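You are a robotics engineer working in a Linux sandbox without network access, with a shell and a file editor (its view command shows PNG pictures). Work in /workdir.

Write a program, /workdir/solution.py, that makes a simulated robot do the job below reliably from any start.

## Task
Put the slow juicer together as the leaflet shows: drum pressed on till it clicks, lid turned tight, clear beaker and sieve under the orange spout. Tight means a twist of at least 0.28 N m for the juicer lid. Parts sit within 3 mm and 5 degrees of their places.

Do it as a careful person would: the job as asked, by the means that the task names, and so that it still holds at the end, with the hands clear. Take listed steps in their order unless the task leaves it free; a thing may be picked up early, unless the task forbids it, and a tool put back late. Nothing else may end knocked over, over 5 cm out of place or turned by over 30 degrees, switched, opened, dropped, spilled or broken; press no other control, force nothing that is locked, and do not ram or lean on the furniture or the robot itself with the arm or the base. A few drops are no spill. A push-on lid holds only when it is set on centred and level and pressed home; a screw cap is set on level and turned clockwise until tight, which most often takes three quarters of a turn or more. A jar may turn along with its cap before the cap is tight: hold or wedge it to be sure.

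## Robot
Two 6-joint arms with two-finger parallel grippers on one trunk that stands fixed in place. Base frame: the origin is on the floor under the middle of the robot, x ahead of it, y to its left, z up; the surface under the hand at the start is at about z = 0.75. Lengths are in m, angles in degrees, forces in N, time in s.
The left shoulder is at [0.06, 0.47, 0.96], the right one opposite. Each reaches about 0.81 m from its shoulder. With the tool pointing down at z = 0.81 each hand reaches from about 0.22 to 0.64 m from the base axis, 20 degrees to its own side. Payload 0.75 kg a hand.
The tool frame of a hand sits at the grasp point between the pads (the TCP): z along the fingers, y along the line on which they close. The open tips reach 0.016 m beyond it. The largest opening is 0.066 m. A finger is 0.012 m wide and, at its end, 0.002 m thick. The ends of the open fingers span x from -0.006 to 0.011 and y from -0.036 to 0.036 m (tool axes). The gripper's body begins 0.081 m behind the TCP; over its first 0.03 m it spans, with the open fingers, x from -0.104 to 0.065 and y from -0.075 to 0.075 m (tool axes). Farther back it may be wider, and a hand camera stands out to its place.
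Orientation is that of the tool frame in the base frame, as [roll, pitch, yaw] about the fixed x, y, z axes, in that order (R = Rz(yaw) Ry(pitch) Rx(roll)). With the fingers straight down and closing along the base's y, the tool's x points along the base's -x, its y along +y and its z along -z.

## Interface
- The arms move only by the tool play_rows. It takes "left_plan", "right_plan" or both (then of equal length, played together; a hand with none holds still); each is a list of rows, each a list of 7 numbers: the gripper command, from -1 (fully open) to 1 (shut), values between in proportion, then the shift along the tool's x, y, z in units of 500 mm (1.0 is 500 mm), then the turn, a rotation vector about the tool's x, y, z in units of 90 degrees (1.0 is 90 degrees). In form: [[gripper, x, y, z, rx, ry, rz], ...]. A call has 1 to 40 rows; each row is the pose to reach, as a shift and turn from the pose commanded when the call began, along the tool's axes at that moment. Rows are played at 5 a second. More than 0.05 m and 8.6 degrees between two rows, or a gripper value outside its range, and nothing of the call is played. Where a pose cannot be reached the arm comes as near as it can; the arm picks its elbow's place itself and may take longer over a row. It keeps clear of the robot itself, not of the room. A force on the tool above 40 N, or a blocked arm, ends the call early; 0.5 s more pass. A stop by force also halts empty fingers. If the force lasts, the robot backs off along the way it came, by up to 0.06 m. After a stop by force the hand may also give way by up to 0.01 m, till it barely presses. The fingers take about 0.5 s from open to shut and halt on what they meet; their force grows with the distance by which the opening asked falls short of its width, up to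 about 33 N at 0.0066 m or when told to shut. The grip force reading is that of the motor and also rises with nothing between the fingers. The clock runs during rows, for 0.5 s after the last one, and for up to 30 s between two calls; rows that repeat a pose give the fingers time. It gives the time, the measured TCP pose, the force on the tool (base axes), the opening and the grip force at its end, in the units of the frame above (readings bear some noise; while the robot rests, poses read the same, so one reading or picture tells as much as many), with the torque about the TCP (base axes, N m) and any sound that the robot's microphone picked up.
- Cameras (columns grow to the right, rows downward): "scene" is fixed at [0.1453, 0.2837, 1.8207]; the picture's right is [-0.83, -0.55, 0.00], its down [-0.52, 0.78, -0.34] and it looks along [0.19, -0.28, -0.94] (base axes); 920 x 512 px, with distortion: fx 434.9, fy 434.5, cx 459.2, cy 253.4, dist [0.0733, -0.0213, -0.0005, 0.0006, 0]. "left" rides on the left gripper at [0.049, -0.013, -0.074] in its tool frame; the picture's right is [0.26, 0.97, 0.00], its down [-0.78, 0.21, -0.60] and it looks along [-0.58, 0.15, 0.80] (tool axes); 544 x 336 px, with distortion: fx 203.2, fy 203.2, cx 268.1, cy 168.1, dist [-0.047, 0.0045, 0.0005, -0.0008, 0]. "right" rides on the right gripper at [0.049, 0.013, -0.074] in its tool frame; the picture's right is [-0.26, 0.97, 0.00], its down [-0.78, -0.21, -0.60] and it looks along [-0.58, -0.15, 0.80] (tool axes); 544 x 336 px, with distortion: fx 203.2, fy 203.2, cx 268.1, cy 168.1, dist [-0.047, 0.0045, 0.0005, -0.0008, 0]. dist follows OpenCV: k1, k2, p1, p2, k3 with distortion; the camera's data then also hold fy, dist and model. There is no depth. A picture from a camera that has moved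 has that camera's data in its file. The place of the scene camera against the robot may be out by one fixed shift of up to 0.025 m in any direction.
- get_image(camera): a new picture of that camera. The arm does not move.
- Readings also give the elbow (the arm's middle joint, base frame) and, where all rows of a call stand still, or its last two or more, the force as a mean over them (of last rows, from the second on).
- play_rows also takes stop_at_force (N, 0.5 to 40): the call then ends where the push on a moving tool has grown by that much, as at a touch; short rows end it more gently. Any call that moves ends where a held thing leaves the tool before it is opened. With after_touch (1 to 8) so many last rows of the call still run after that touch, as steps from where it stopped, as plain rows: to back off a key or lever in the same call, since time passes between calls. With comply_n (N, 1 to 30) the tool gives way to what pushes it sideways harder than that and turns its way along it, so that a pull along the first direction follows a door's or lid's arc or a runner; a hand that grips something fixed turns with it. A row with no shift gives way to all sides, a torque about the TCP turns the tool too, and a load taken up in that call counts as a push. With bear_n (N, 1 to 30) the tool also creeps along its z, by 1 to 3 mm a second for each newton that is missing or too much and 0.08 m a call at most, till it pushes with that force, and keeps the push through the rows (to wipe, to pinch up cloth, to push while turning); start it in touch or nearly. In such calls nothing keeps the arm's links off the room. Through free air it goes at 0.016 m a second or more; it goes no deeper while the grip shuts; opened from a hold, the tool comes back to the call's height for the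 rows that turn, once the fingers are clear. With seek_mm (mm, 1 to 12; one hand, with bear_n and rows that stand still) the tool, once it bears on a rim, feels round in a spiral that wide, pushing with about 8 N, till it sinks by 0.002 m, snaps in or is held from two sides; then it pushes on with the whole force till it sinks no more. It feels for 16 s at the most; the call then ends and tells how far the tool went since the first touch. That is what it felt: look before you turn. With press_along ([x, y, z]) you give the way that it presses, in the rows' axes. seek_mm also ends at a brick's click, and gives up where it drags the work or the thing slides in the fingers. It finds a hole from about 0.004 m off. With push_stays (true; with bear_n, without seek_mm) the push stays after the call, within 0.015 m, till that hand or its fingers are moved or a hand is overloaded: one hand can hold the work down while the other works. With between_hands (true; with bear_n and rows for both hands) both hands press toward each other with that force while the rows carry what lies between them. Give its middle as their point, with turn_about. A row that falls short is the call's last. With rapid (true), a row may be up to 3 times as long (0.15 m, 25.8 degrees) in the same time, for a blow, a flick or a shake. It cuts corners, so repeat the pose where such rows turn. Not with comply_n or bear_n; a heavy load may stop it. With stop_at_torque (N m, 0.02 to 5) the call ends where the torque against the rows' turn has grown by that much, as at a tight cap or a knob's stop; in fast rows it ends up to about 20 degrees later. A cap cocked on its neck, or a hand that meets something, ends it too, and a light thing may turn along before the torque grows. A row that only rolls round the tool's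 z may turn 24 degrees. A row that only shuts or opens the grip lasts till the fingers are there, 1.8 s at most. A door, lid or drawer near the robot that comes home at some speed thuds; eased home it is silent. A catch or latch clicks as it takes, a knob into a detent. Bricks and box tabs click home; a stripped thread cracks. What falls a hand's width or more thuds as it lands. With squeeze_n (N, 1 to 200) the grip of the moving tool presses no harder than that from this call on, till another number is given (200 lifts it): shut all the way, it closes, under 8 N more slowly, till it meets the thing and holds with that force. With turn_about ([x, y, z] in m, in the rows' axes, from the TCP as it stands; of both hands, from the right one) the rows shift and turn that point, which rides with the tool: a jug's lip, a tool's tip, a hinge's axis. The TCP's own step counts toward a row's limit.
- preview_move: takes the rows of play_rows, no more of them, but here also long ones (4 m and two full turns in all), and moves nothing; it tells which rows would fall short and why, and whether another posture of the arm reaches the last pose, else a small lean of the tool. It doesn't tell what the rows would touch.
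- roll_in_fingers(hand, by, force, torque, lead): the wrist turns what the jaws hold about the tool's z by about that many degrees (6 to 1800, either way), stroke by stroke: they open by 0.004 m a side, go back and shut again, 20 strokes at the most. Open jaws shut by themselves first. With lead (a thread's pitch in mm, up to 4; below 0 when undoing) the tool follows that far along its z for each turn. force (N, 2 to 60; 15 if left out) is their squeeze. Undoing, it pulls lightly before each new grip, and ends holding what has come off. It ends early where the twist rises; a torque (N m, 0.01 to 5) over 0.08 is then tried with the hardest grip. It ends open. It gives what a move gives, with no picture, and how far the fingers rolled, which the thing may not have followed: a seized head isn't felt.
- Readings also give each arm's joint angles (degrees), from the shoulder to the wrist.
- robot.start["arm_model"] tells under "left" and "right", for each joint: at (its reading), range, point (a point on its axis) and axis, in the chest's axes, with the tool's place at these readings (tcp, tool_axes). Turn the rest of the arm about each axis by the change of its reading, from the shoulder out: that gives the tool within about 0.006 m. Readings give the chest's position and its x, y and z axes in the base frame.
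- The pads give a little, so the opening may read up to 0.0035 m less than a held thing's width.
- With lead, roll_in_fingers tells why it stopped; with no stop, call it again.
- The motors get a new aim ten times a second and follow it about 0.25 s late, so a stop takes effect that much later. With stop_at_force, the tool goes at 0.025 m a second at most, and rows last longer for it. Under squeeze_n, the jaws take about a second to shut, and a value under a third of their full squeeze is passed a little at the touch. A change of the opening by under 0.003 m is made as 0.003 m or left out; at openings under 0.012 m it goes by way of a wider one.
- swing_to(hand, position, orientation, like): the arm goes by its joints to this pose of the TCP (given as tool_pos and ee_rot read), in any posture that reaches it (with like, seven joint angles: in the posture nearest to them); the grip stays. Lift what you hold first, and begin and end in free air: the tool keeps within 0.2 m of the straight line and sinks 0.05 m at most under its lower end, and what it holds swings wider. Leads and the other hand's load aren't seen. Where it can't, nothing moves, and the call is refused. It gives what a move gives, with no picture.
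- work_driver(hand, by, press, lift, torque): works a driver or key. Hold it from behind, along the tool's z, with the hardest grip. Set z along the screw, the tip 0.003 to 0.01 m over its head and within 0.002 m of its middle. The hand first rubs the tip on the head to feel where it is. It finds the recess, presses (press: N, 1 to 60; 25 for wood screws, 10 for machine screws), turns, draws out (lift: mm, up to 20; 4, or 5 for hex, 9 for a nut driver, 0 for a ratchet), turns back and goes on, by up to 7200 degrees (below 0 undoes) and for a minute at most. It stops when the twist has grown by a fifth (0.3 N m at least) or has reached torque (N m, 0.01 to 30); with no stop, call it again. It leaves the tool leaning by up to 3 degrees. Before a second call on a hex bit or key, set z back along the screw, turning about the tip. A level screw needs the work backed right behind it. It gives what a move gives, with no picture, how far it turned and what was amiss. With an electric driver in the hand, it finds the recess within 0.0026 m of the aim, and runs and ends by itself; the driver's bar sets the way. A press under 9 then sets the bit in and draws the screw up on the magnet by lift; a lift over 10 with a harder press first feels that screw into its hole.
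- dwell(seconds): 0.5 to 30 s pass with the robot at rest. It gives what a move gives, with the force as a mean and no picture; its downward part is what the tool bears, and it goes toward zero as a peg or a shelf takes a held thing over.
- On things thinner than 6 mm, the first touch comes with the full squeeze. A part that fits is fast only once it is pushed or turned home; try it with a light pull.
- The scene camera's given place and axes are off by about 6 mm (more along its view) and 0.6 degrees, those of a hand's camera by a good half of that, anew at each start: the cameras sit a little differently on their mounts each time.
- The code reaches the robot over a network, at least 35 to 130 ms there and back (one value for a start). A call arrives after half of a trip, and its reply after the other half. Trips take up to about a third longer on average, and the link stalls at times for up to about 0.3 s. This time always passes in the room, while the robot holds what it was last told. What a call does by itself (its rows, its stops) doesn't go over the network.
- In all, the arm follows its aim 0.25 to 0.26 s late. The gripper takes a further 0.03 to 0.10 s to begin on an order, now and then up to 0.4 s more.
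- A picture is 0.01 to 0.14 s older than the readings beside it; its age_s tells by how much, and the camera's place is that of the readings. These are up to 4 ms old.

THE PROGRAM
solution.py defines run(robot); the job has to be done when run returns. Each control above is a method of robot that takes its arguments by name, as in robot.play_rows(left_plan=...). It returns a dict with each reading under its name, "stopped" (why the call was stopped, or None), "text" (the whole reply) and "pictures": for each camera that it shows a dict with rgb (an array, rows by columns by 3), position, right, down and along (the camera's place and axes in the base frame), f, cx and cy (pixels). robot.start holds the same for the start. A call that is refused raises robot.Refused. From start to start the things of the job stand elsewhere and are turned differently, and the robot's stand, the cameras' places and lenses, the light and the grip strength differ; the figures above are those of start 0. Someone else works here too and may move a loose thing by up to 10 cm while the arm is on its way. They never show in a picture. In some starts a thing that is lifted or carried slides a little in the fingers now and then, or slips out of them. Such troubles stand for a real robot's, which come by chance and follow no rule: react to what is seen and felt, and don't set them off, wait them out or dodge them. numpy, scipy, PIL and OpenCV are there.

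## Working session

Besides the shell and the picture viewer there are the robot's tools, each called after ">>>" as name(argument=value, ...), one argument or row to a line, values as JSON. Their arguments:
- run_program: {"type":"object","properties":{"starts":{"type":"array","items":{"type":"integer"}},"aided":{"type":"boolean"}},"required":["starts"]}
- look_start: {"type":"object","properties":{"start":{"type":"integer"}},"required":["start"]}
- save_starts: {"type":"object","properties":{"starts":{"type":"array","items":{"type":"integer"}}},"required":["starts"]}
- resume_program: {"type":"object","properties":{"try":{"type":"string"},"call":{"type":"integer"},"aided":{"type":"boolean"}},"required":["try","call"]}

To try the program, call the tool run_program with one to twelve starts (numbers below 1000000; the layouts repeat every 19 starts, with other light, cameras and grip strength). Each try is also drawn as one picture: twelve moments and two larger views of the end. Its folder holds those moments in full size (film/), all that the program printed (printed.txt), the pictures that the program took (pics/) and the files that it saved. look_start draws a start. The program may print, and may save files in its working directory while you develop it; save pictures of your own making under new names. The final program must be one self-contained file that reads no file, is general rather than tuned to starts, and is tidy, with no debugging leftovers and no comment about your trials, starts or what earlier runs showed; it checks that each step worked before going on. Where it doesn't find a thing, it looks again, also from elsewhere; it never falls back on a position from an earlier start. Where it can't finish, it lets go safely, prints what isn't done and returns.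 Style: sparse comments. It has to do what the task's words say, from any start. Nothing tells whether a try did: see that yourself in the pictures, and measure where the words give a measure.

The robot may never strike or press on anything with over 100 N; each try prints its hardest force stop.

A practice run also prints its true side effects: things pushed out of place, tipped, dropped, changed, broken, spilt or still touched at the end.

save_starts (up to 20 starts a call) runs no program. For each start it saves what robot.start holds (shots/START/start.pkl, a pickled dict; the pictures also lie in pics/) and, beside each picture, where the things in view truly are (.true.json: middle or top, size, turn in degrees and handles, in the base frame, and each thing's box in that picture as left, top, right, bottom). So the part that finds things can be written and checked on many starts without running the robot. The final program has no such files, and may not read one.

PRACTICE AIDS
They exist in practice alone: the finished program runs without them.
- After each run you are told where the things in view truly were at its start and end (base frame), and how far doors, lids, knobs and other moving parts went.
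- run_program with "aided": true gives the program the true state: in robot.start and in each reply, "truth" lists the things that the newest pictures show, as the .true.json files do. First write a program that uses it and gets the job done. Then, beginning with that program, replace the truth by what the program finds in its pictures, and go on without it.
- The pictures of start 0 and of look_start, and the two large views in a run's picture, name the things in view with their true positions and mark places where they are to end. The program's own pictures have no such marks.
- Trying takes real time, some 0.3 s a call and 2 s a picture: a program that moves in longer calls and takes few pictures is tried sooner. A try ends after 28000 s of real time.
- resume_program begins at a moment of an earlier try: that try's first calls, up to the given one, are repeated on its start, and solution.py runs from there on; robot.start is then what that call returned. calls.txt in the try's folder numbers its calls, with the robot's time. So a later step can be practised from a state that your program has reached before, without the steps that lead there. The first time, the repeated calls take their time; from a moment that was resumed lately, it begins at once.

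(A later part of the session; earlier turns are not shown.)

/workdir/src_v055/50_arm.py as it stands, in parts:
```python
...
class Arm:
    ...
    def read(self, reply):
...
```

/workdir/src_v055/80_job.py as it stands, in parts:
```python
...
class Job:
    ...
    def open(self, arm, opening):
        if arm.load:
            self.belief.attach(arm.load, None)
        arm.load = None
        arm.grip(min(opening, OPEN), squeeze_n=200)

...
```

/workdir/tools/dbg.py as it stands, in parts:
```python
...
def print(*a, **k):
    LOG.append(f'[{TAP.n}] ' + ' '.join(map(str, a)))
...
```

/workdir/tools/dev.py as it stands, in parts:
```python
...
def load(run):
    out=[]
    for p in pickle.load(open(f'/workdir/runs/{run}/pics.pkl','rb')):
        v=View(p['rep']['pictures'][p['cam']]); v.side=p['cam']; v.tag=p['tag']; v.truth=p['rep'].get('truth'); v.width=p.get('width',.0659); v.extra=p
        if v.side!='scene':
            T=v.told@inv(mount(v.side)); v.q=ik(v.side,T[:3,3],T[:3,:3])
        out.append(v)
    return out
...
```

>>> run_program(
  starts=[108,109,110,111,112,113,114,115,116,117,118,119],
  aided=false,
)

```text
start 108: the program ran to its end; ended at 914 s after 462 calls; force stops 0; side effects: none; picture: runs/055_start108/film.png
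truly, at the start (base frame, m): slow juicer base middle [0.55, 0.055, 0.813], turned -90.0 degrees; green wiper cage middle [0.499, 0.258, 0.781], turned -90.0 degrees; clear juice beaker middle [0.387, 0.464, 0.786], turned -90.0 degrees; froth sieve middle [0.387, 0.37, 0.769], turned -90.0 degrees; orange seal middle [0.387, 0.288, 0.759], turned -90.0 degrees; cone strainer middle [0.494, -0.273, 0.786], turned -87.0 degrees; black pulp beaker middle [0.498, -0.367, 0.786], turned -87.0 degrees; brown auger middle [0.371, -0.163, 0.788], turned -87.0 degrees; cream feed cone middle [0.381, -0.254, 0.771], turned -87.0 degrees; black pusher middle [0.385, -0.348, 0.79], turned -87.0 degrees; juicing drum middle [0.499, 0.415, 0.779], turned -90.0 degrees; juicer lid middle [0.483, -0.163, 0.796], turned -87.0 degrees; left juicer tray middle [0.445, 0.36, 0.756], turned -90.0 degrees; right juicer tray middle [0.437, -0.26, 0.756], turned -87.0 degrees
truly, at the end (base frame, m): slow juicer base middle [0.399, 0.051, 0.813], turned -89.0 degrees; green wiper cage middle [0.4, 0.052, 0.883], turned -107.0 degrees; clear juice beaker middle [0.398, 0.146, 0.794], turned -120.0 degrees; froth sieve middle [0.398, 0.146, 0.819], turned -90.0 degrees; orange seal middle [0.399, 0.052, 0.86], turned -125.0 degrees; cone strainer middle [0.399, 0.051, 0.888], turned -63.0 degrees; black pulp beaker middle [0.401, -0.042, 0.794], turned -38.0 degrees; brown auger middle [0.4, 0.051, 0.9], turned -49.0 degrees; cream feed cone middle [0.399, 0.051, 0.979], turned -38.0 degrees; black pusher middle [0.399, 0.05, 0.975], turned -28.0 degrees; juicing drum middle [0.399, 0.052, 0.875], turned -89.0 degrees; juicer lid middle [0.399, 0.051, 0.932], turned -137.0 degrees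; left juicer tray middle [0.445, 0.36, 0.756], turned -90.0 degrees
truly, parts that move: window handle turns from 0 (shut) to 90 (open) degrees: 0 at the start, 0 to 0 on the way, 0 at the end
Base: the base is not where it was; looking again.
The lid is tight: 1.30 N m after 96 degrees.
The juicer is put together.

start 109: the program ran to its end; ended at 934 s after 478 calls; force stops 0; side effects: none; picture: runs/055_start109/film.png
truly, at the start (base frame, m): slow juicer base middle [0.5, 0.055, 0.813], turned -90.0 degrees; green wiper cage middle [0.44, 0.293, 0.781], turned -88.0 degrees; clear juice beaker middle [0.322, 0.495, 0.786], turned -88.0 degrees; froth sieve middle [0.325, 0.401, 0.769], turned -88.0 degrees; orange seal middle [0.328, 0.319, 0.759], turned -88.0 degrees; cone strainer middle [0.438, -0.272, 0.786], turned -87.0 degrees; black pulp beaker middle [0.443, -0.366, 0.786], turned -87.0 degrees; brown auger middle [0.315, -0.162, 0.788], turned -87.0 degrees; cream feed cone middle [0.325, -0.254, 0.771], turned -87.0 degrees; black pusher middle [0.33, -0.348, 0.79], turned -87.0 degrees; juicing drum middle [0.436, 0.449, 0.779], turned -88.0 degrees; juicer lid middle [0.427, -0.163, 0.796], turned -87.0 degrees; right juicer tray middle [0.382, -0.259, 0.756], turned -87.0 degrees; bar spoon middle [0.525, -0.31, 0.754], turned 88.0 degrees; blue ice cream ball middle [0.613, -0.22, 0.779], turned -10.0 degrees; green ice cream ball middle [0.631, -0.188, 0.779], turned -50.0 degrees
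truly, at the end (base frame, m): slow juicer base middle [0.364, 0.067, 0.813], turned -88.0 degrees; green wiper cage middle [0.363, 0.068, 0.883], turned -140.0 degrees; clear juice beaker middle [0.36, 0.161, 0.794], turned 172.0 degrees; froth sieve middle [0.36, 0.16, 0.819], turned -89.0 degrees; orange seal middle [0.363, 0.067, 0.86], turned -129.0 degrees; cone strainer middle [0.363, 0.066, 0.888], turned -55.0 degrees; black pulp beaker middle [0.367, -0.026, 0.794], turned -47.0 degrees; brown auger middle [0.363, 0.067, 0.9], turned -135.0 degrees; cream feed cone middle [0.364, 0.067, 0.979], turned -48.0 degrees; black pusher middle [0.364, 0.067, 0.975], turned -27.0 degrees; juicing drum middle [0.364, 0.068, 0.875], turned -88.0 degrees; juicer lid middle [0.364, 0.067, 0.932], turned -151.0 degrees; window handle middle [0.246, -0.699, 1.287], turned to 0.0 degrees (shut 0.0, open 90.0); left juicer tray middle [0.383, 0.393, 0.756], turned -88.0 degrees; paper straw middle [0.573, 0.631, 0.858], turned -84.0 degrees; paper straw middle [0.545, 0.68, 0.858], turned 145.0 degrees
truly, parts that move: window handle turns from 0 (shut) to 90 (open) degrees: 0 at the start, 0 to 0 on the way, 0 at the end
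The lid is tight: 0.98 N m after 112 degrees.
The juicer is put together.

start 110: the program ran to its end; ended at 951 s after 484 calls; force stops 0; side effects: none; picture: runs/055_start110/film.png
truly, at the start (base frame, m): slow juicer base middle [0.55, 0.005, 0.813], turned -90.0 degrees; green wiper cage middle [0.499, 0.208, 0.781], turned -90.0 degrees; clear juice beaker middle [0.387, 0.414, 0.786], turned -90.0 degrees; froth sieve middle [0.387, 0.32, 0.769], turned -90.0 degrees; orange seal middle [0.387, 0.238, 0.759], turned -90.0 degrees; cone strainer middle [0.493, -0.333, 0.786], turned -92.0 degrees; black pulp beaker middle [0.489, -0.427, 0.786], turned -92.0 degrees; brown auger middle [0.38, -0.212, 0.788], turned -92.0 degrees; cream feed cone middle [0.382, -0.305, 0.771], turned -92.0 degrees; black pusher middle [0.378, -0.399, 0.79], turned -92.0 degrees; juicing drum middle [0.499, 0.365, 0.779], turned -90.0 degrees; juicer lid middle [0.491, -0.223, 0.796], turned -92.0 degrees; right juicer tray middle [0.437, -0.315, 0.756], turned -92.0 degrees; left juicer tray middle [0.445, 0.31, 0.756], turned -90.0 degrees; bar spoon middle [0.575, -0.36, 0.754], turned 88.0 degrees; blue ice cream ball middle [0.663, -0.27, 0.779], turned -10.0 degrees
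truly, at the end (base frame, m): slow juicer base middle [0.391, -0.007, 0.813], turned -87.0 degrees; green wiper cage middle [0.392, -0.006, 0.883], turned -111.0 degrees; clear juice beaker middle [0.386, 0.087, 0.794], turned -159.0 degrees; froth sieve middle [0.386, 0.087, 0.819], turned -90.0 degrees; orange seal middle [0.391, -0.007, 0.86], turned -120.0 degrees; cone strainer middle [0.391, -0.007, 0.888], turned -56.0 degrees; black pulp beaker middle [0.397, -0.1, 0.794], turned -47.0 degrees; brown auger middle [0.391, -0.007, 0.9], turned -84.0 degrees; cream feed cone middle [0.392, -0.007, 0.979], turned -43.0 degrees; black pusher middle [0.392, -0.006, 0.975], turned -83.0 degrees; juicing drum middle [0.391, -0.006, 0.875], turned -87.0 degrees; juicer lid middle [0.391, -0.007, 0.932], turned -142.0 degrees; right juicer tray middle [0.437, -0.315, 0.756], turned -92.0 degrees; left juicer tray middle [0.445, 0.31, 0.756], turned -90.0 degrees; paper straw middle [0.595, 0.63, 0.858], turned 145.0 degrees; paper straw middle [0.602, 0.636, 0.858], turned 134.0 degrees
truly, parts that move: window handle turns from 0 (shut) to 90 (open) degrees: 0 at the start, 0 to 0 on the way, 0 at the end
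Black beaker: it is not where it was.
The lid is tight: 1.16 N m after 96 degrees.
The juicer is put together.

start 111: the program ran to its end; ended at 991 s after 512 calls; force stops 0; side effects: none; picture: runs/055_start111/film.png
truly, at the start (base frame, m): slow juicer base middle [0.464, -0.046, 0.813], turned -93.0 degrees; green wiper cage middle [0.382, 0.158, 0.781], turned -92.0 degrees; clear juice beaker middle [0.276, 0.367, 0.786], turned -92.0 degrees; froth sieve middle [0.273, 0.273, 0.769], turned -92.0 degrees; orange seal middle [0.27, 0.191, 0.759], turned -92.0 degrees; cone strainer middle [0.389, -0.407, 0.786], turned -89.0 degrees; black pulp beaker middle [0.391, -0.501, 0.786], turned -89.0 degrees; brown auger middle [0.268, -0.294, 0.788], turned -89.0 degrees; cream feed cone middle [0.276, -0.385, 0.771], turned -89.0 degrees; black pusher middle [0.278, -0.479, 0.79], turned -89.0 degrees; juicing drum middle [0.386, 0.315, 0.779], turned -92.0 degrees; juicer lid middle [0.38, -0.297, 0.796], turned -89.0 degrees; right juicer tray middle [0.332, -0.392, 0.756], turned -89.0 degrees; juicer leaflet middle [0.655, -0.045, 0.883], turned -90.0 degrees; bar spoon middle [0.475, -0.41, 0.754], turned 88.0 degrees; left juicer tray middle [0.331, 0.261, 0.756], turned -92.0 degrees
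truly, at the end (base frame, m): slow juicer base middle [0.309, -0.064, 0.813], turned -95.0 degrees; green wiper cage middle [0.31, -0.064, 0.883], turned -116.0 degrees; clear juice beaker middle [0.317, 0.029, 0.794], turned -162.0 degrees; froth sieve middle [0.317, 0.029, 0.819], turned -72.0 degrees; orange seal middle [0.309, -0.064, 0.86], turned -140.0 degrees; cone strainer middle [0.309, -0.063, 0.888], turned -45.0 degrees; black pulp beaker middle [0.3, -0.157, 0.794], turned -54.0 degrees; brown auger middle [0.309, -0.064, 0.9], turned -49.0 degrees; cream feed cone middle [0.309, -0.064, 0.979], turned -14.0 degrees; black pusher middle [0.308, -0.064, 0.975], turned -78.0 degrees; juicing drum middle [0.309, -0.063, 0.875], turned -94.0 degrees; juicer lid middle [0.309, -0.064, 0.932], turned -119.0 degrees; paper straw middle [0.495, 0.58, 0.858], turned 145.0 degrees; paper straw middle [0.502, 0.586, 0.858], turned 134.0 degrees; paper straw middle [0.522, 0.531, 0.858], turned -84.0 degrees; right juicer tray middle [0.332, -0.392, 0.756], turned -89.0 degrees
truly, parts that move: window handle turns from 0 (shut) to 90 (open) degrees: 0 at the start, 0 to 0 on the way, 0 at the end
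Black beaker: it slipped out of the fingers.
The lid is tight: 1.05 N m after 100 degrees.
The juicer is put together.

start 112: the program ran to its end; ended at 938 s after 483 calls; force stops 0; side effects: none; picture: runs/055_start112/film.png
truly, at the start (base frame, m): slow juicer base middle [0.5, 0.055, 0.813], turned -90.0 degrees; green wiper cage middle [0.428, 0.264, 0.781], turned -92.0 degrees; clear juice beaker middle [0.325, 0.474, 0.786], turned -92.0 degrees; froth sieve middle [0.321, 0.38, 0.769], turned -92.0 degrees; orange seal middle [0.318, 0.298, 0.759], turned -92.0 degrees; cone strainer middle [0.451, -0.266, 0.786], turned -90.0 degrees; black pulp beaker middle [0.451, -0.36, 0.786], turned -90.0 degrees; brown auger middle [0.333, -0.15, 0.788], turned -90.0 degrees; cream feed cone middle [0.339, -0.242, 0.771], turned -90.0 degrees; black pusher middle [0.339, -0.336, 0.79], turned -90.0 degrees; juicing drum middle [0.435, 0.42, 0.779], turned -92.0 degrees; juicer lid middle [0.445, -0.156, 0.796], turned -90.0 degrees; right juicer tray middle [0.395, -0.25, 0.756], turned -90.0 degrees; bar spoon middle [0.525, -0.31, 0.754], turned 88.0 degrees; left juicer tray middle [0.379, 0.368, 0.756], turned -92.0 degrees; blue ice cream ball middle [0.613, -0.22, 0.779], turned -10.0 degrees
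truly, at the end (base frame, m): slow juicer base middle [0.347, 0.055, 0.813], turned -89.0 degrees; green wiper cage middle [0.348, 0.054, 0.883], turned -122.0 degrees; clear juice beaker middle [0.345, 0.149, 0.794], turned -122.0 degrees; froth sieve middle [0.346, 0.149, 0.819], turned -173.0 degrees; orange seal middle [0.347, 0.055, 0.86], turned -119.0 degrees; cone strainer middle [0.348, 0.055, 0.888], turned -56.0 degrees; black pulp beaker middle [0.347, -0.039, 0.794], turned -60.0 degrees; brown auger middle [0.347, 0.056, 0.9], turned -77.0 degrees; cream feed cone middle [0.346, 0.056, 0.979], turned -49.0 degrees; black pusher middle [0.346, 0.056, 0.975], turned -90.0 degrees; juicing drum middle [0.347, 0.056, 0.875], turned -91.0 degrees; juicer lid middle [0.347, 0.055, 0.932], turned -130.0 degrees; left juicer tray middle [0.379, 0.368, 0.756], turned -92.0 degrees; paper straw middle [0.572, 0.631, 0.858], turned -84.0 degrees; paper straw middle [0.545, 0.68, 0.858], turned 145.0 degrees; paper straw middle [0.552, 0.686, 0.858], turned 134.0 degrees
The lid is tight: 0.99 N m after 96 degrees.
The juicer is put together.

start 113: the program ran to its end; ended at 924 s after 482 calls; force stops 0; side effects: none; picture: runs/055_start113/film.png
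truly, at the start (base frame, m): slow juicer base middle [0.5, 0.055, 0.813], turned -90.0 degrees; green wiper cage middle [0.427, 0.282, 0.781], turned -91.0 degrees; clear juice beaker middle [0.319, 0.49, 0.786], turned -91.0 degrees; froth sieve middle [0.317, 0.396, 0.769], turned -91.0 degrees; orange seal middle [0.316, 0.314, 0.759], turned -91.0 degrees; cone strainer middle [0.442, -0.282, 0.786], turned -91.0 degrees; black pulp beaker middle [0.441, -0.376, 0.786], turned -91.0 degrees; brown auger middle [0.326, -0.165, 0.788], turned -91.0 degrees; cream feed cone middle [0.331, -0.257, 0.771], turned -91.0 degrees; black pusher middle [0.329, -0.351, 0.79], turned -91.0 degrees; juicing drum middle [0.43, 0.439, 0.779], turned -91.0 degrees; juicer lid middle [0.438, -0.172, 0.796], turned -91.0 degrees; right juicer tray middle [0.386, -0.266, 0.756], turned -91.0 degrees; left juicer tray middle [0.375, 0.385, 0.756], turned -91.0 degrees; bar spoon middle [0.525, -0.31, 0.754], turned 88.0 degrees; blue ice cream ball middle [0.613, -0.22, 0.779], turned -10.0 degrees
truly, at the end (base frame, m): slow juicer base middle [0.343, 0.06, 0.813], turned -90.0 degrees; green wiper cage middle [0.343, 0.06, 0.883], turned -112.0 degrees; clear juice beaker middle [0.342, 0.154, 0.794], turned -121.0 degrees; froth sieve middle [0.342, 0.154, 0.819], turned -171.0 degrees; orange seal middle [0.343, 0.06, 0.86], turned -111.0 degrees; cone strainer middle [0.343, 0.061, 0.888], turned -40.0 degrees; black pulp beaker middle [0.342, -0.034, 0.794], turned -50.0 degrees; brown auger middle [0.343, 0.061, 0.9], turned -60.0 degrees; cream feed cone middle [0.343, 0.06, 0.979], turned -42.0 degrees; black pusher middle [0.342, 0.06, 0.975], turned -31.0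 degrees; juicing drum middle [0.343, 0.061, 0.875], turned -90.0 degrees; juicer lid middle [0.343, 0.06, 0.932], turned 180.0 degrees; left juicer tray middle [0.375, 0.385, 0.756], turned -91.0 degrees; paper straw middle [0.573, 0.631, 0.858], turned -84.0 degrees; paper straw middle [0.545, 0.68, 0.858], turned 145.0 degrees; right juicer tray middle [0.386, -0.266, 0.756], turned -91.0 degrees
The lid is tight: 1.06 N m after 96 degrees.
The juicer is put together.

start 114: the program ran to its end; ended at 921 s after 485 calls; force stops 0; side effects: none; picture: runs/055_start114/film.png
truly, at the start (base frame, m): slow juicer base middle [0.55, 0.055, 0.813], turned -90.0 degrees; green wiper cage middle [0.487, 0.29, 0.781], turned -90.0 degrees; clear juice beaker middle [0.376, 0.497, 0.786], turned -90.0 degrees; froth sieve middle [0.375, 0.403, 0.769], turned -90.0 degrees; orange seal middle [0.375, 0.321, 0.759], turned -90.0 degrees; cone strainer middle [0.484, -0.308, 0.786], turned -91.0 degrees; black pulp beaker middle [0.483, -0.402, 0.786], turned -91.0 degrees; brown auger middle [0.369, -0.189, 0.788], turned -91.0 degrees; cream feed cone middle [0.373, -0.281, 0.771], turned -91.0 degrees; black pusher middle [0.371, -0.375, 0.79], turned -91.0 degrees; juicing drum middle [0.488, 0.447, 0.779], turned -90.0 degrees; juicer lid middle [0.48, -0.197, 0.796], turned -91.0 degrees; right juicer tray middle [0.429, -0.291, 0.756], turned -91.0 degrees
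truly, at the end (base frame, m): slow juicer base middle [0.387, 0.048, 0.813], turned -87.0 degrees; green wiper cage middle [0.387, 0.049, 0.883], turned -126.0 degrees; clear juice beaker middle [0.381, 0.142, 0.794], turned -121.0 degrees; froth sieve middle [0.381, 0.142, 0.819], turned -91.0 degrees; orange seal middle [0.386, 0.048, 0.86], turned -110.0 degrees; cone strainer middle [0.386, 0.048, 0.888], turned -71.0 degrees; black pulp beaker middle [0.392, -0.046, 0.794], turned -41.0 degrees; brown auger middle [0.386, 0.048, 0.9], turned -93.0 degrees; cream feed cone middle [0.387, 0.048, 0.979], turned -71.0 degrees; black pusher middle [0.387, 0.047, 0.975], turned -71.0 degrees; juicing drum middle [0.387, 0.049, 0.875], turned -86.0 degrees; juicer lid middle [0.387, 0.048, 0.932], turned -145.0 degrees; left juicer tray middle [0.433, 0.392, 0.756], turned -90.0 degrees; right juicer tray middle [0.429, -0.291, 0.756], turned -91.0 degrees
truly, parts that move: window handle turns from 0 (shut) to 90 (open) degrees: 0 at the start, 0 to 0 on the way, 0 at the end
The lid is tight: 1.21 N m after 108 degrees.
The juicer is put together.

start 115: the program ran to its end; ended at 1040 s after 543 calls; force stops 0; side effects: none; picture: runs/055_start115/film.png
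truly, at the start (base frame, m): slow juicer base middle [0.6, 0.055, 0.813], turned -90.0 degrees; green wiper cage middle [0.549, 0.258, 0.781], turned -90.0 degrees; clear juice beaker middle [0.437, 0.464, 0.786], turned -90.0 degrees; froth sieve middle [0.437, 0.37, 0.769], turned -90.0 degrees; orange seal middle [0.437, 0.288, 0.759], turned -90.0 degrees; cone strainer middle [0.531, -0.292, 0.786], turned -91.0 degrees; black pulp beaker middle [0.531, -0.386, 0.786], turned -91.0 degrees; brown auger middle [0.414, -0.175, 0.788], turned -91.0 degrees; cream feed cone middle [0.42, -0.267, 0.771], turned -91.0 degrees; black pusher middle [0.419, -0.361, 0.79], turned -91.0 degrees; juicing drum middle [0.549, 0.415, 0.779], turned -90.0 degrees; juicer lid middle [0.526, -0.182, 0.796], turned -91.0 degrees; right juicer tray middle [0.476, -0.275, 0.756], turned -91.0 degrees; left juicer tray middle [0.495, 0.36, 0.756], turned -90.0 degrees; bar spoon middle [0.625, -0.31, 0.754], turned 88.0 degrees
truly, at the end (base frame, m): slow juicer base middle [0.454, 0.039, 0.813], turned -86.0 degrees; green wiper cage middle [0.455, 0.039, 0.883], turned -124.0 degrees; clear juice beaker middle [0.448, 0.133, 0.794], turned -125.0 degrees; froth sieve middle [0.449, 0.133, 0.819], turned -100.0 degrees; orange seal middle [0.455, 0.04, 0.86], turned -109.0 degrees; cone strainer middle [0.455, 0.039, 0.888], turned -76.0 degrees; black pulp beaker middle [0.461, -0.054, 0.794], turned -41.0 degrees; brown auger middle [0.455, 0.039, 0.9], turned -101.0 degrees; cream feed cone middle [0.454, 0.039, 0.979], turned -45.0 degrees; black pusher middle [0.455, 0.039, 0.975], turned -41.0 degrees; juicing drum middle [0.454, 0.04, 0.875], turned -86.0 degrees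; juicer lid middle [0.454, 0.039, 0.932], turned -165.0 degrees; left juicer tray middle [0.495, 0.36, 0.756], turned -90.0 degrees
truly, parts that move: window handle turns from 0 (shut) to 90 (open) degrees: 0 at the start, 0 to 0 on the way, 0 at the end
Base: the base is not where it was; looking again.
The lid is tight: 0.66 N m after 114 degrees.
The juicer is put together.

start 116: the program ran to its end; ended at 970 s after 496 calls; force stops 0; side effects: none; picture: runs/055_start116/film.png
truly, at the start (base frame, m): slow juicer base middle [0.55, 0.005, 0.813], turned -90.0 degrees; green wiper cage middle [0.483, 0.223, 0.781], turned -92.0 degrees; clear juice beaker middle [0.38, 0.434, 0.786], turned -92.0 degrees; froth sieve middle [0.376, 0.34, 0.769], turned -92.0 degrees; orange seal middle [0.372, 0.258, 0.759], turned -92.0 degrees; cone strainer middle [0.489, -0.337, 0.786], turned -93.0 degrees; black pulp beaker middle [0.484, -0.431, 0.786], turned -93.0 degrees; brown auger middle [0.378, -0.214, 0.788], turned -93.0 degrees; cream feed cone middle [0.379, -0.307, 0.771], turned -93.0 degrees; black pusher middle [0.373, -0.4, 0.79], turned -93.0 degrees; juicing drum middle [0.49, 0.38, 0.779], turned -92.0 degrees; juicer lid middle [0.49, -0.227, 0.796], turned -93.0 degrees; right juicer tray middle [0.434, -0.318, 0.756], turned -93.0 degrees; left juicer tray middle [0.433, 0.327, 0.756], turned -92.0 degrees; bar spoon middle [0.575, -0.36, 0.754], turned 88.0 degrees; blue ice cream ball middle [0.663, -0.27, 0.779], turned -10.0 degrees
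truly, at the end (base frame, m): slow juicer base middle [0.396, 0.003, 0.813], turned -90.0 degrees; green wiper cage middle [0.396, 0.004, 0.883], turned -114.0 degrees; clear juice beaker middle [0.397, 0.097, 0.794], turned -122.0 degrees; froth sieve middle [0.397, 0.097, 0.819], turned -102.0 degrees; orange seal middle [0.396, 0.003, 0.86], turned -114.0 degrees; cone strainer middle [0.396, 0.003, 0.888], turned -61.0 degrees; black pulp beaker middle [0.395, -0.09, 0.794], turned -43.0 degrees; brown auger middle [0.396, 0.004, 0.9], turned -83.0 degrees; cream feed cone middle [0.397, 0.003, 0.979], turned -43.0 degrees; black pusher middle [0.397, 0.004, 0.975], turned -23.0 degrees; juicing drum middle [0.396, 0.004, 0.875], turned -91.0 degrees; juicer lid middle [0.396, 0.003, 0.932], turned -148.0 degrees; right juicer tray middle [0.434, -0.318, 0.756], turned -93.0 degrees; left juicer tray middle [0.433, 0.327, 0.756], turned -92.0 degrees; paper straw middle [0.595, 0.63, 0.858], turned 145.0 degrees; paper straw middle [0.602, 0.636, 0.858], turned 134.0 degrees
truly, parts that move: window handle turns from 0 (shut) to 90 (open) degrees: 0 at the start, 0 to 0 on the way, 0 at the end
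The lid is tight: 1.28 N m after 108 degrees.
The juicer is put together.

start 117: the program ran to its end; ended at 1006 s after 513 calls; force stops 0; side effects: none; picture: runs/055_start117/film.png
truly, at the start (base frame, m): slow juicer base middle [0.5, 0.005, 0.813], turned -90.0 degrees; green wiper cage middle [0.449, 0.208, 0.781], turned -90.0 degrees; clear juice beaker middle [0.337, 0.414, 0.786], turned -90.0 degrees; froth sieve middle [0.337, 0.32, 0.769], turned -90.0 degrees; orange seal middle [0.337, 0.238, 0.759], turned -90.0 degrees; cone strainer middle [0.441, -0.321, 0.786], turned -88.0 degrees; black pulp beaker middle [0.445, -0.415, 0.786], turned -88.0 degrees; brown auger middle [0.319, -0.21, 0.788], turned -88.0 degrees; cream feed cone middle [0.328, -0.301, 0.771], turned -88.0 degrees; black pusher middle [0.332, -0.395, 0.79], turned -88.0 degrees; juicing drum middle [0.449, 0.365, 0.779], turned -90.0 degrees; juicer lid middle [0.431, -0.211, 0.796], turned -88.0 degrees; left juicer tray middle [0.395, 0.31, 0.756], turned -90.0 degrees; right juicer tray middle [0.385, -0.307, 0.756], turned -88.0 degrees; bar spoon middle [0.525, -0.36, 0.754], turned 88.0 degrees; blue ice cream ball middle [0.613, -0.27, 0.779], turned -10.0 degrees
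truly, at the end (base frame, m): slow juicer base middle [0.355, -0.002, 0.813], turned -94.0 degrees; green wiper cage middle [0.355, -0.002, 0.883], turned -119.0 degrees; clear juice beaker middle [0.361, 0.092, 0.794], turned -161.0 degrees; froth sieve middle [0.361, 0.092, 0.819], turned -151.0 degrees; orange seal middle [0.354, -0.002, 0.86], turned -110.0 degrees; cone strainer middle [0.355, -0.003, 0.888], turned -45.0 degrees; black pulp beaker middle [0.349, -0.095, 0.794], turned -68.0 degrees; brown auger middle [0.355, -0.001, 0.9], turned -57.0 degrees; cream feed cone middle [0.354, -0.002, 0.979], turned -38.0 degrees; black pusher middle [0.354, -0.002, 0.975], turned -7.0 degrees; juicing drum middle [0.355, -0.001, 0.875], turned -93.0 degrees; juicer lid middle [0.355, -0.002, 0.932], turned -128.0 degrees; right juicer tray middle [0.385, -0.307, 0.756], turned -88.0 degrees; paper straw middle [0.545, 0.63, 0.858], turned 145.0 degrees; paper straw middle [0.573, 0.581, 0.858], turned -84.0 degrees; paper straw middle [0.552, 0.636, 0.858], turned 134.0 degrees
Clear beaker: it is not where it was.
The lid is tight: 0.75 N m after 96 degrees.
The juicer is put together.

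start 118: the program ran to its end; ended at 1028 s after 524 calls; force stops 0; side effects: none; picture: runs/055_start118/film.png
truly, at the start (base frame, m): slow juicer base middle [0.5, 0.005, 0.813], turned -90.0 degrees; green wiper cage middle [0.443, 0.236, 0.781], turned -89.0 degrees; clear juice beaker middle [0.329, 0.44, 0.786], turned -89.0 degrees; froth sieve middle [0.33, 0.346, 0.769], turned -89.0 degrees; orange seal middle [0.331, 0.264, 0.759], turned -89.0 degrees; cone strainer middle [0.451, -0.316, 0.786], turned -90.0 degrees; black pulp beaker middle [0.451, -0.41, 0.786], turned -90.0 degrees; brown auger middle [0.333, -0.2, 0.788], turned -90.0 degrees; cream feed cone middle [0.339, -0.292, 0.771], turned -90.0 degrees; black pusher middle [0.339, -0.386, 0.79], turned -90.0 degrees; juicing drum middle [0.441, 0.393, 0.779], turned -89.0 degrees; juicer lid middle [0.445, -0.206, 0.796], turned -90.0 degrees; right juicer tray middle [0.395, -0.3, 0.756], turned -90.0 degrees; bar spoon middle [0.525, -0.36, 0.754], turned 88.0 degrees; blue ice cream ball middle [0.613, -0.27, 0.779], turned -10.0 degrees; green ice cream ball middle [0.631, -0.238, 0.779], turned -50.0 degrees
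truly, at the end (base frame, m): slow juicer base middle [0.357, 0.021, 0.813], turned -91.0 degrees; green wiper cage middle [0.357, 0.02, 0.883], turned -117.0 degrees; clear juice beaker middle [0.358, 0.115, 0.794], turned -109.0 degrees; froth sieve middle [0.358, 0.115, 0.819], turned -89.0 degrees; orange seal middle [0.357, 0.02, 0.86], turned -112.0 degrees; cone strainer middle [0.357, 0.02, 0.888], turned -48.0 degrees; black pulp beaker middle [0.355, -0.073, 0.794], turned -60.0 degrees; brown auger middle [0.356, 0.021, 0.9], turned -71.0 degrees; cream feed cone middle [0.357, 0.021, 0.979], turned -45.0 degrees; black pusher middle [0.357, 0.022, 0.975], turned -80.0 degrees; juicing drum middle [0.357, 0.022, 0.875], turned -91.0 degrees; juicer lid middle [0.357, 0.021, 0.932], turned -130.0 degrees; left juicer tray middle [0.388, 0.337, 0.756], turned -89.0 degrees; paper straw middle [0.545, 0.63, 0.858], turned 145.0 degrees; paper straw middle [0.573, 0.581, 0.858], turned -84.0 degrees; paper straw middle [0.552, 0.636, 0.858], turned 134.0 degrees
Cage: it slipped out of the fingers.
The lid is tight: 0.80 N m after 96 degrees.
The juicer is put together.

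start 119: the program ran to its end; ended at 1088 s after 546 calls; force stops 0; side effects: none; picture: runs/055_start119/film.png
truly, at the start (base frame, m): slow juicer base middle [0.55, 0.005, 0.813], turned -90.0 degrees; green wiper cage middle [0.499, 0.208, 0.781], turned -90.0 degrees; clear juice beaker middle [0.387, 0.414, 0.786], turned -90.0 degrees; froth sieve middle [0.387, 0.32, 0.769], turned -90.0 degrees; orange seal middle [0.387, 0.238, 0.759], turned -90.0 degrees; cone strainer middle [0.496, -0.321, 0.786], turned -90.0 degrees; black pulp beaker middle [0.496, -0.415, 0.786], turned -90.0 degrees; brown auger middle [0.378, -0.205, 0.788], turned -90.0 degrees; cream feed cone middle [0.384, -0.297, 0.771], turned -90.0 degrees; black pusher middle [0.384, -0.391, 0.79], turned -90.0 degrees; juicing drum middle [0.499, 0.365, 0.779], turned -90.0 degrees; juicer lid middle [0.49, -0.211, 0.796], turned -90.0 degrees; right juicer tray middle [0.44, -0.305, 0.756], turned -90.0 degrees; left juicer tray middle [0.445, 0.31, 0.756], turned -90.0 degrees
truly, at the end (base frame, m): slow juicer base middle [0.411, 0.003, 0.813], turned -89.0 degrees; green wiper cage middle [0.411, 0.003, 0.883], turned -105.0 degrees; clear juice beaker middle [0.409, 0.098, 0.794], turned -120.0 degrees; froth sieve middle [0.41, 0.097, 0.819], turned -92.0 degrees; orange seal middle [0.411, 0.003, 0.86], turned -124.0 degrees; cone strainer middle [0.411, 0.003, 0.888], turned -48.0 degrees; black pulp beaker middle [0.411, -0.09, 0.794], turned -41.0 degrees; brown auger middle [0.411, 0.004, 0.9], turned -80.0 degrees; cream feed cone middle [0.411, 0.003, 0.979], turned -39.0 degrees; black pusher middle [0.411, 0.003, 0.975], turned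 -80.0 degrees; juicing drum middle [0.411, 0.004, 0.875], turned -91.0 degrees; juicer lid middle [0.411, 0.003, 0.932], turned -180.0 degrees; left juicer tray middle [0.445, 0.31, 0.756], turned -90.0 degrees; right juicer tray middle [0.44, -0.305, 0.756], turned -90.0 degrees
truly, parts that move: window handle turns from 0 (shut) to 90 (open) degrees: 0 at the start, 0 to 0 on the way, 0 at the end
Drum: it slid in the fingers and has been set back.
Drum: it slid in the fingers and has been set back.
Cage: it slid in the fingers and has been set back.
The lid is tight: 0.88 N m after 96 degrees.
The juicer is put together.
```

```bash
cd /workdir; cat > /tmp/tw.py <<'E'
import re,glob,sys,numpy as np,pickle
for pat in sys.argv[1:]:
  for f in sorted(glob.glob(f'/workdir/runs/{pat}*/log.txt')):
    L=open(f).read().split('\n'); start,first,calls,log=pickle.load(open(f.replace('log.txt','tape.pkl'),'rb'))
    lid=None
    for c in calls:
        for t in c[2].get('truth') or []:
            if t['name']=='slow juicer base': base=np.array(t['centre'])
    out=[];prev=None
    for l in L:
        m=re.match(r'\[(\d+)\]\s+play (\w) stroke (\[.*?\]) F (\[.*?\]) T (\[.*?\])',l)
        if m:
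            p,F,T=(np.array(eval(m[k])) for k in (3,4,5))
            if prev is not None and int(m[1])!=prev+1: out.append('|')
            prev=int(m[1]); out.append('%.2f'%(T+np.cross(p/1000-base,F))[2])
    print(f.split('/')[-2][:3],f.split('/')[-2][9:],' '.join(out).replace('0.','.'),[l.split('tight:')[1] for l in L if 'tight:' in l])
E
python3 /tmp/tw.py 054 041
```

```text
054 100 .24 .21 .17 .20 .12 .11 .06 .12 .09 .25 .27 .32 .35 .43 .41 | .87 [' 0.87 N m after 96 degrees.']
054 101 .21 .17 .16 .10 .10 .11 .10 .14 .19 .29 .33 .35 .41 .41 | .81 [' 0.81 N m after 96 degrees.']
054 102 .12 .11 .10 .13 .14 .10 .12 .09 .09 .14 .28 .28 .36 | .41 .44 .46 .91 [' 0.92 N m after 108 degrees.']
054 103 .08 .09 .08 .02 .02 .03 .09 .15 .32 .30 .30 .39 .40 .49 .43 | .72 [' 0.78 N m after 96 degrees.']
054 104 .18 .20 .13 .15 .14 .09 .08 .14 .19 .26 .33 .40 .42 .41 | .59 1.13 [' 1.11 N m after 100 degrees.']
054 105  []
054 106 .22 .21 .19 .17 .16 .04 .07 .15 .21 .29 .41 .38 .45 .44 | 1.19 [' 1.16 N m after 96 degrees.']
054 107 .20 .20 .19 .16 .10 .11 .08 .12 .15 .26 .32 .38 .43 .43 | 1.04 [' 1.04 N m after 96 degrees.']
054 96 .22 .23 .17 .18 .11 .10 .14 .12 .13 .24 .27 .35 .41 .40 .46 | .53 .87 [' 0.89 N m after 100 degrees.']
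054 97 .23 .05 .14 .15 .12 .08 .09 .09 .11 .12 .23 .24 .31 | .51 .46 .49 1.26 [' 1.20 N m after 108 degrees.']
054 98 .21 .13 .17 .12 .15 .10 .13 .08 .09 .17 .21 .33 | .47 .49 .46 1.34 [' 1.31 N m after 108 degrees.']
054 99 .16 .18 .16 .16 .12 .07 .17 .16 .15 .18 .26 .31 .38 | .35 .50 .40 1.09 [' 1.10 N m after 108 degrees.']
041 68 .22 .17 .17 .08 .13 .10 .13 .17 .24 .28 .33 .39 .42 .48 | 1.15 [' 1.14 N m after 92 degrees.']
041 69 .22 .21 .19 .16 .13 .10 .09 .13 .24 .27 .21 .37 .44 .45 | 1.21 [' 1.21 N m after 96 degrees.']
041 70 .21 .13 .13 .18 .12 .07 .09 .13 .20 .28 .33 .40 .38 .44 | .84 [' 0.83 N m after 96 degrees.']
041 71 .17 .20 .10 .10 .05 .08 .09 .12 .25 .25 .29 .32 .38 .44 .42 | .93 [' 0.95 N m after 96 degrees.']
041 72 .16 .12 .13 .09 .10 .08 .13 .13 .20 .30 .37 .38 .44 .45 | 1.05 [' 1.06 N m after 96 degrees.']
041 73  []
041 74 .17 .18 .17 .14 .08 .09 .13 .13 .18 .35 .41 .41 .47 .48 | 1.20 [' 1.20 N m after 96 degrees.']
041 75 .12 .13 .12 .03 .05 .10 .14 .19 .22 .32 .34 .42 .49 .50 | .89 [' 0.93 N m after 96 degrees.']
041 76 .18 .13 .16 .15 .12 .07 .18 .15 .24 .37 .41 .46 .50 .50 | .82 [' 0.85 N m after 96 degrees.']
041 77 .22 .22 .19 .19 .16 .15 .09 .16 .17 .26 .35 .31 .36 .43 .47 .50 | .80 [' 0.85 N m after 96 degrees.']
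041 78 .20 .22 .15 .17 .09 .12 .13 .11 .23 .22 .38 .38 .38 .45 | .87 [' 0.84 N m after 96 degrees.']
041 79 .15 -.11 .17 .12 .10 .05 .06 .10 .18 .32 .36 .38 .42 .45 | .71 [' 0.71 N m after 96 degrees.']
```

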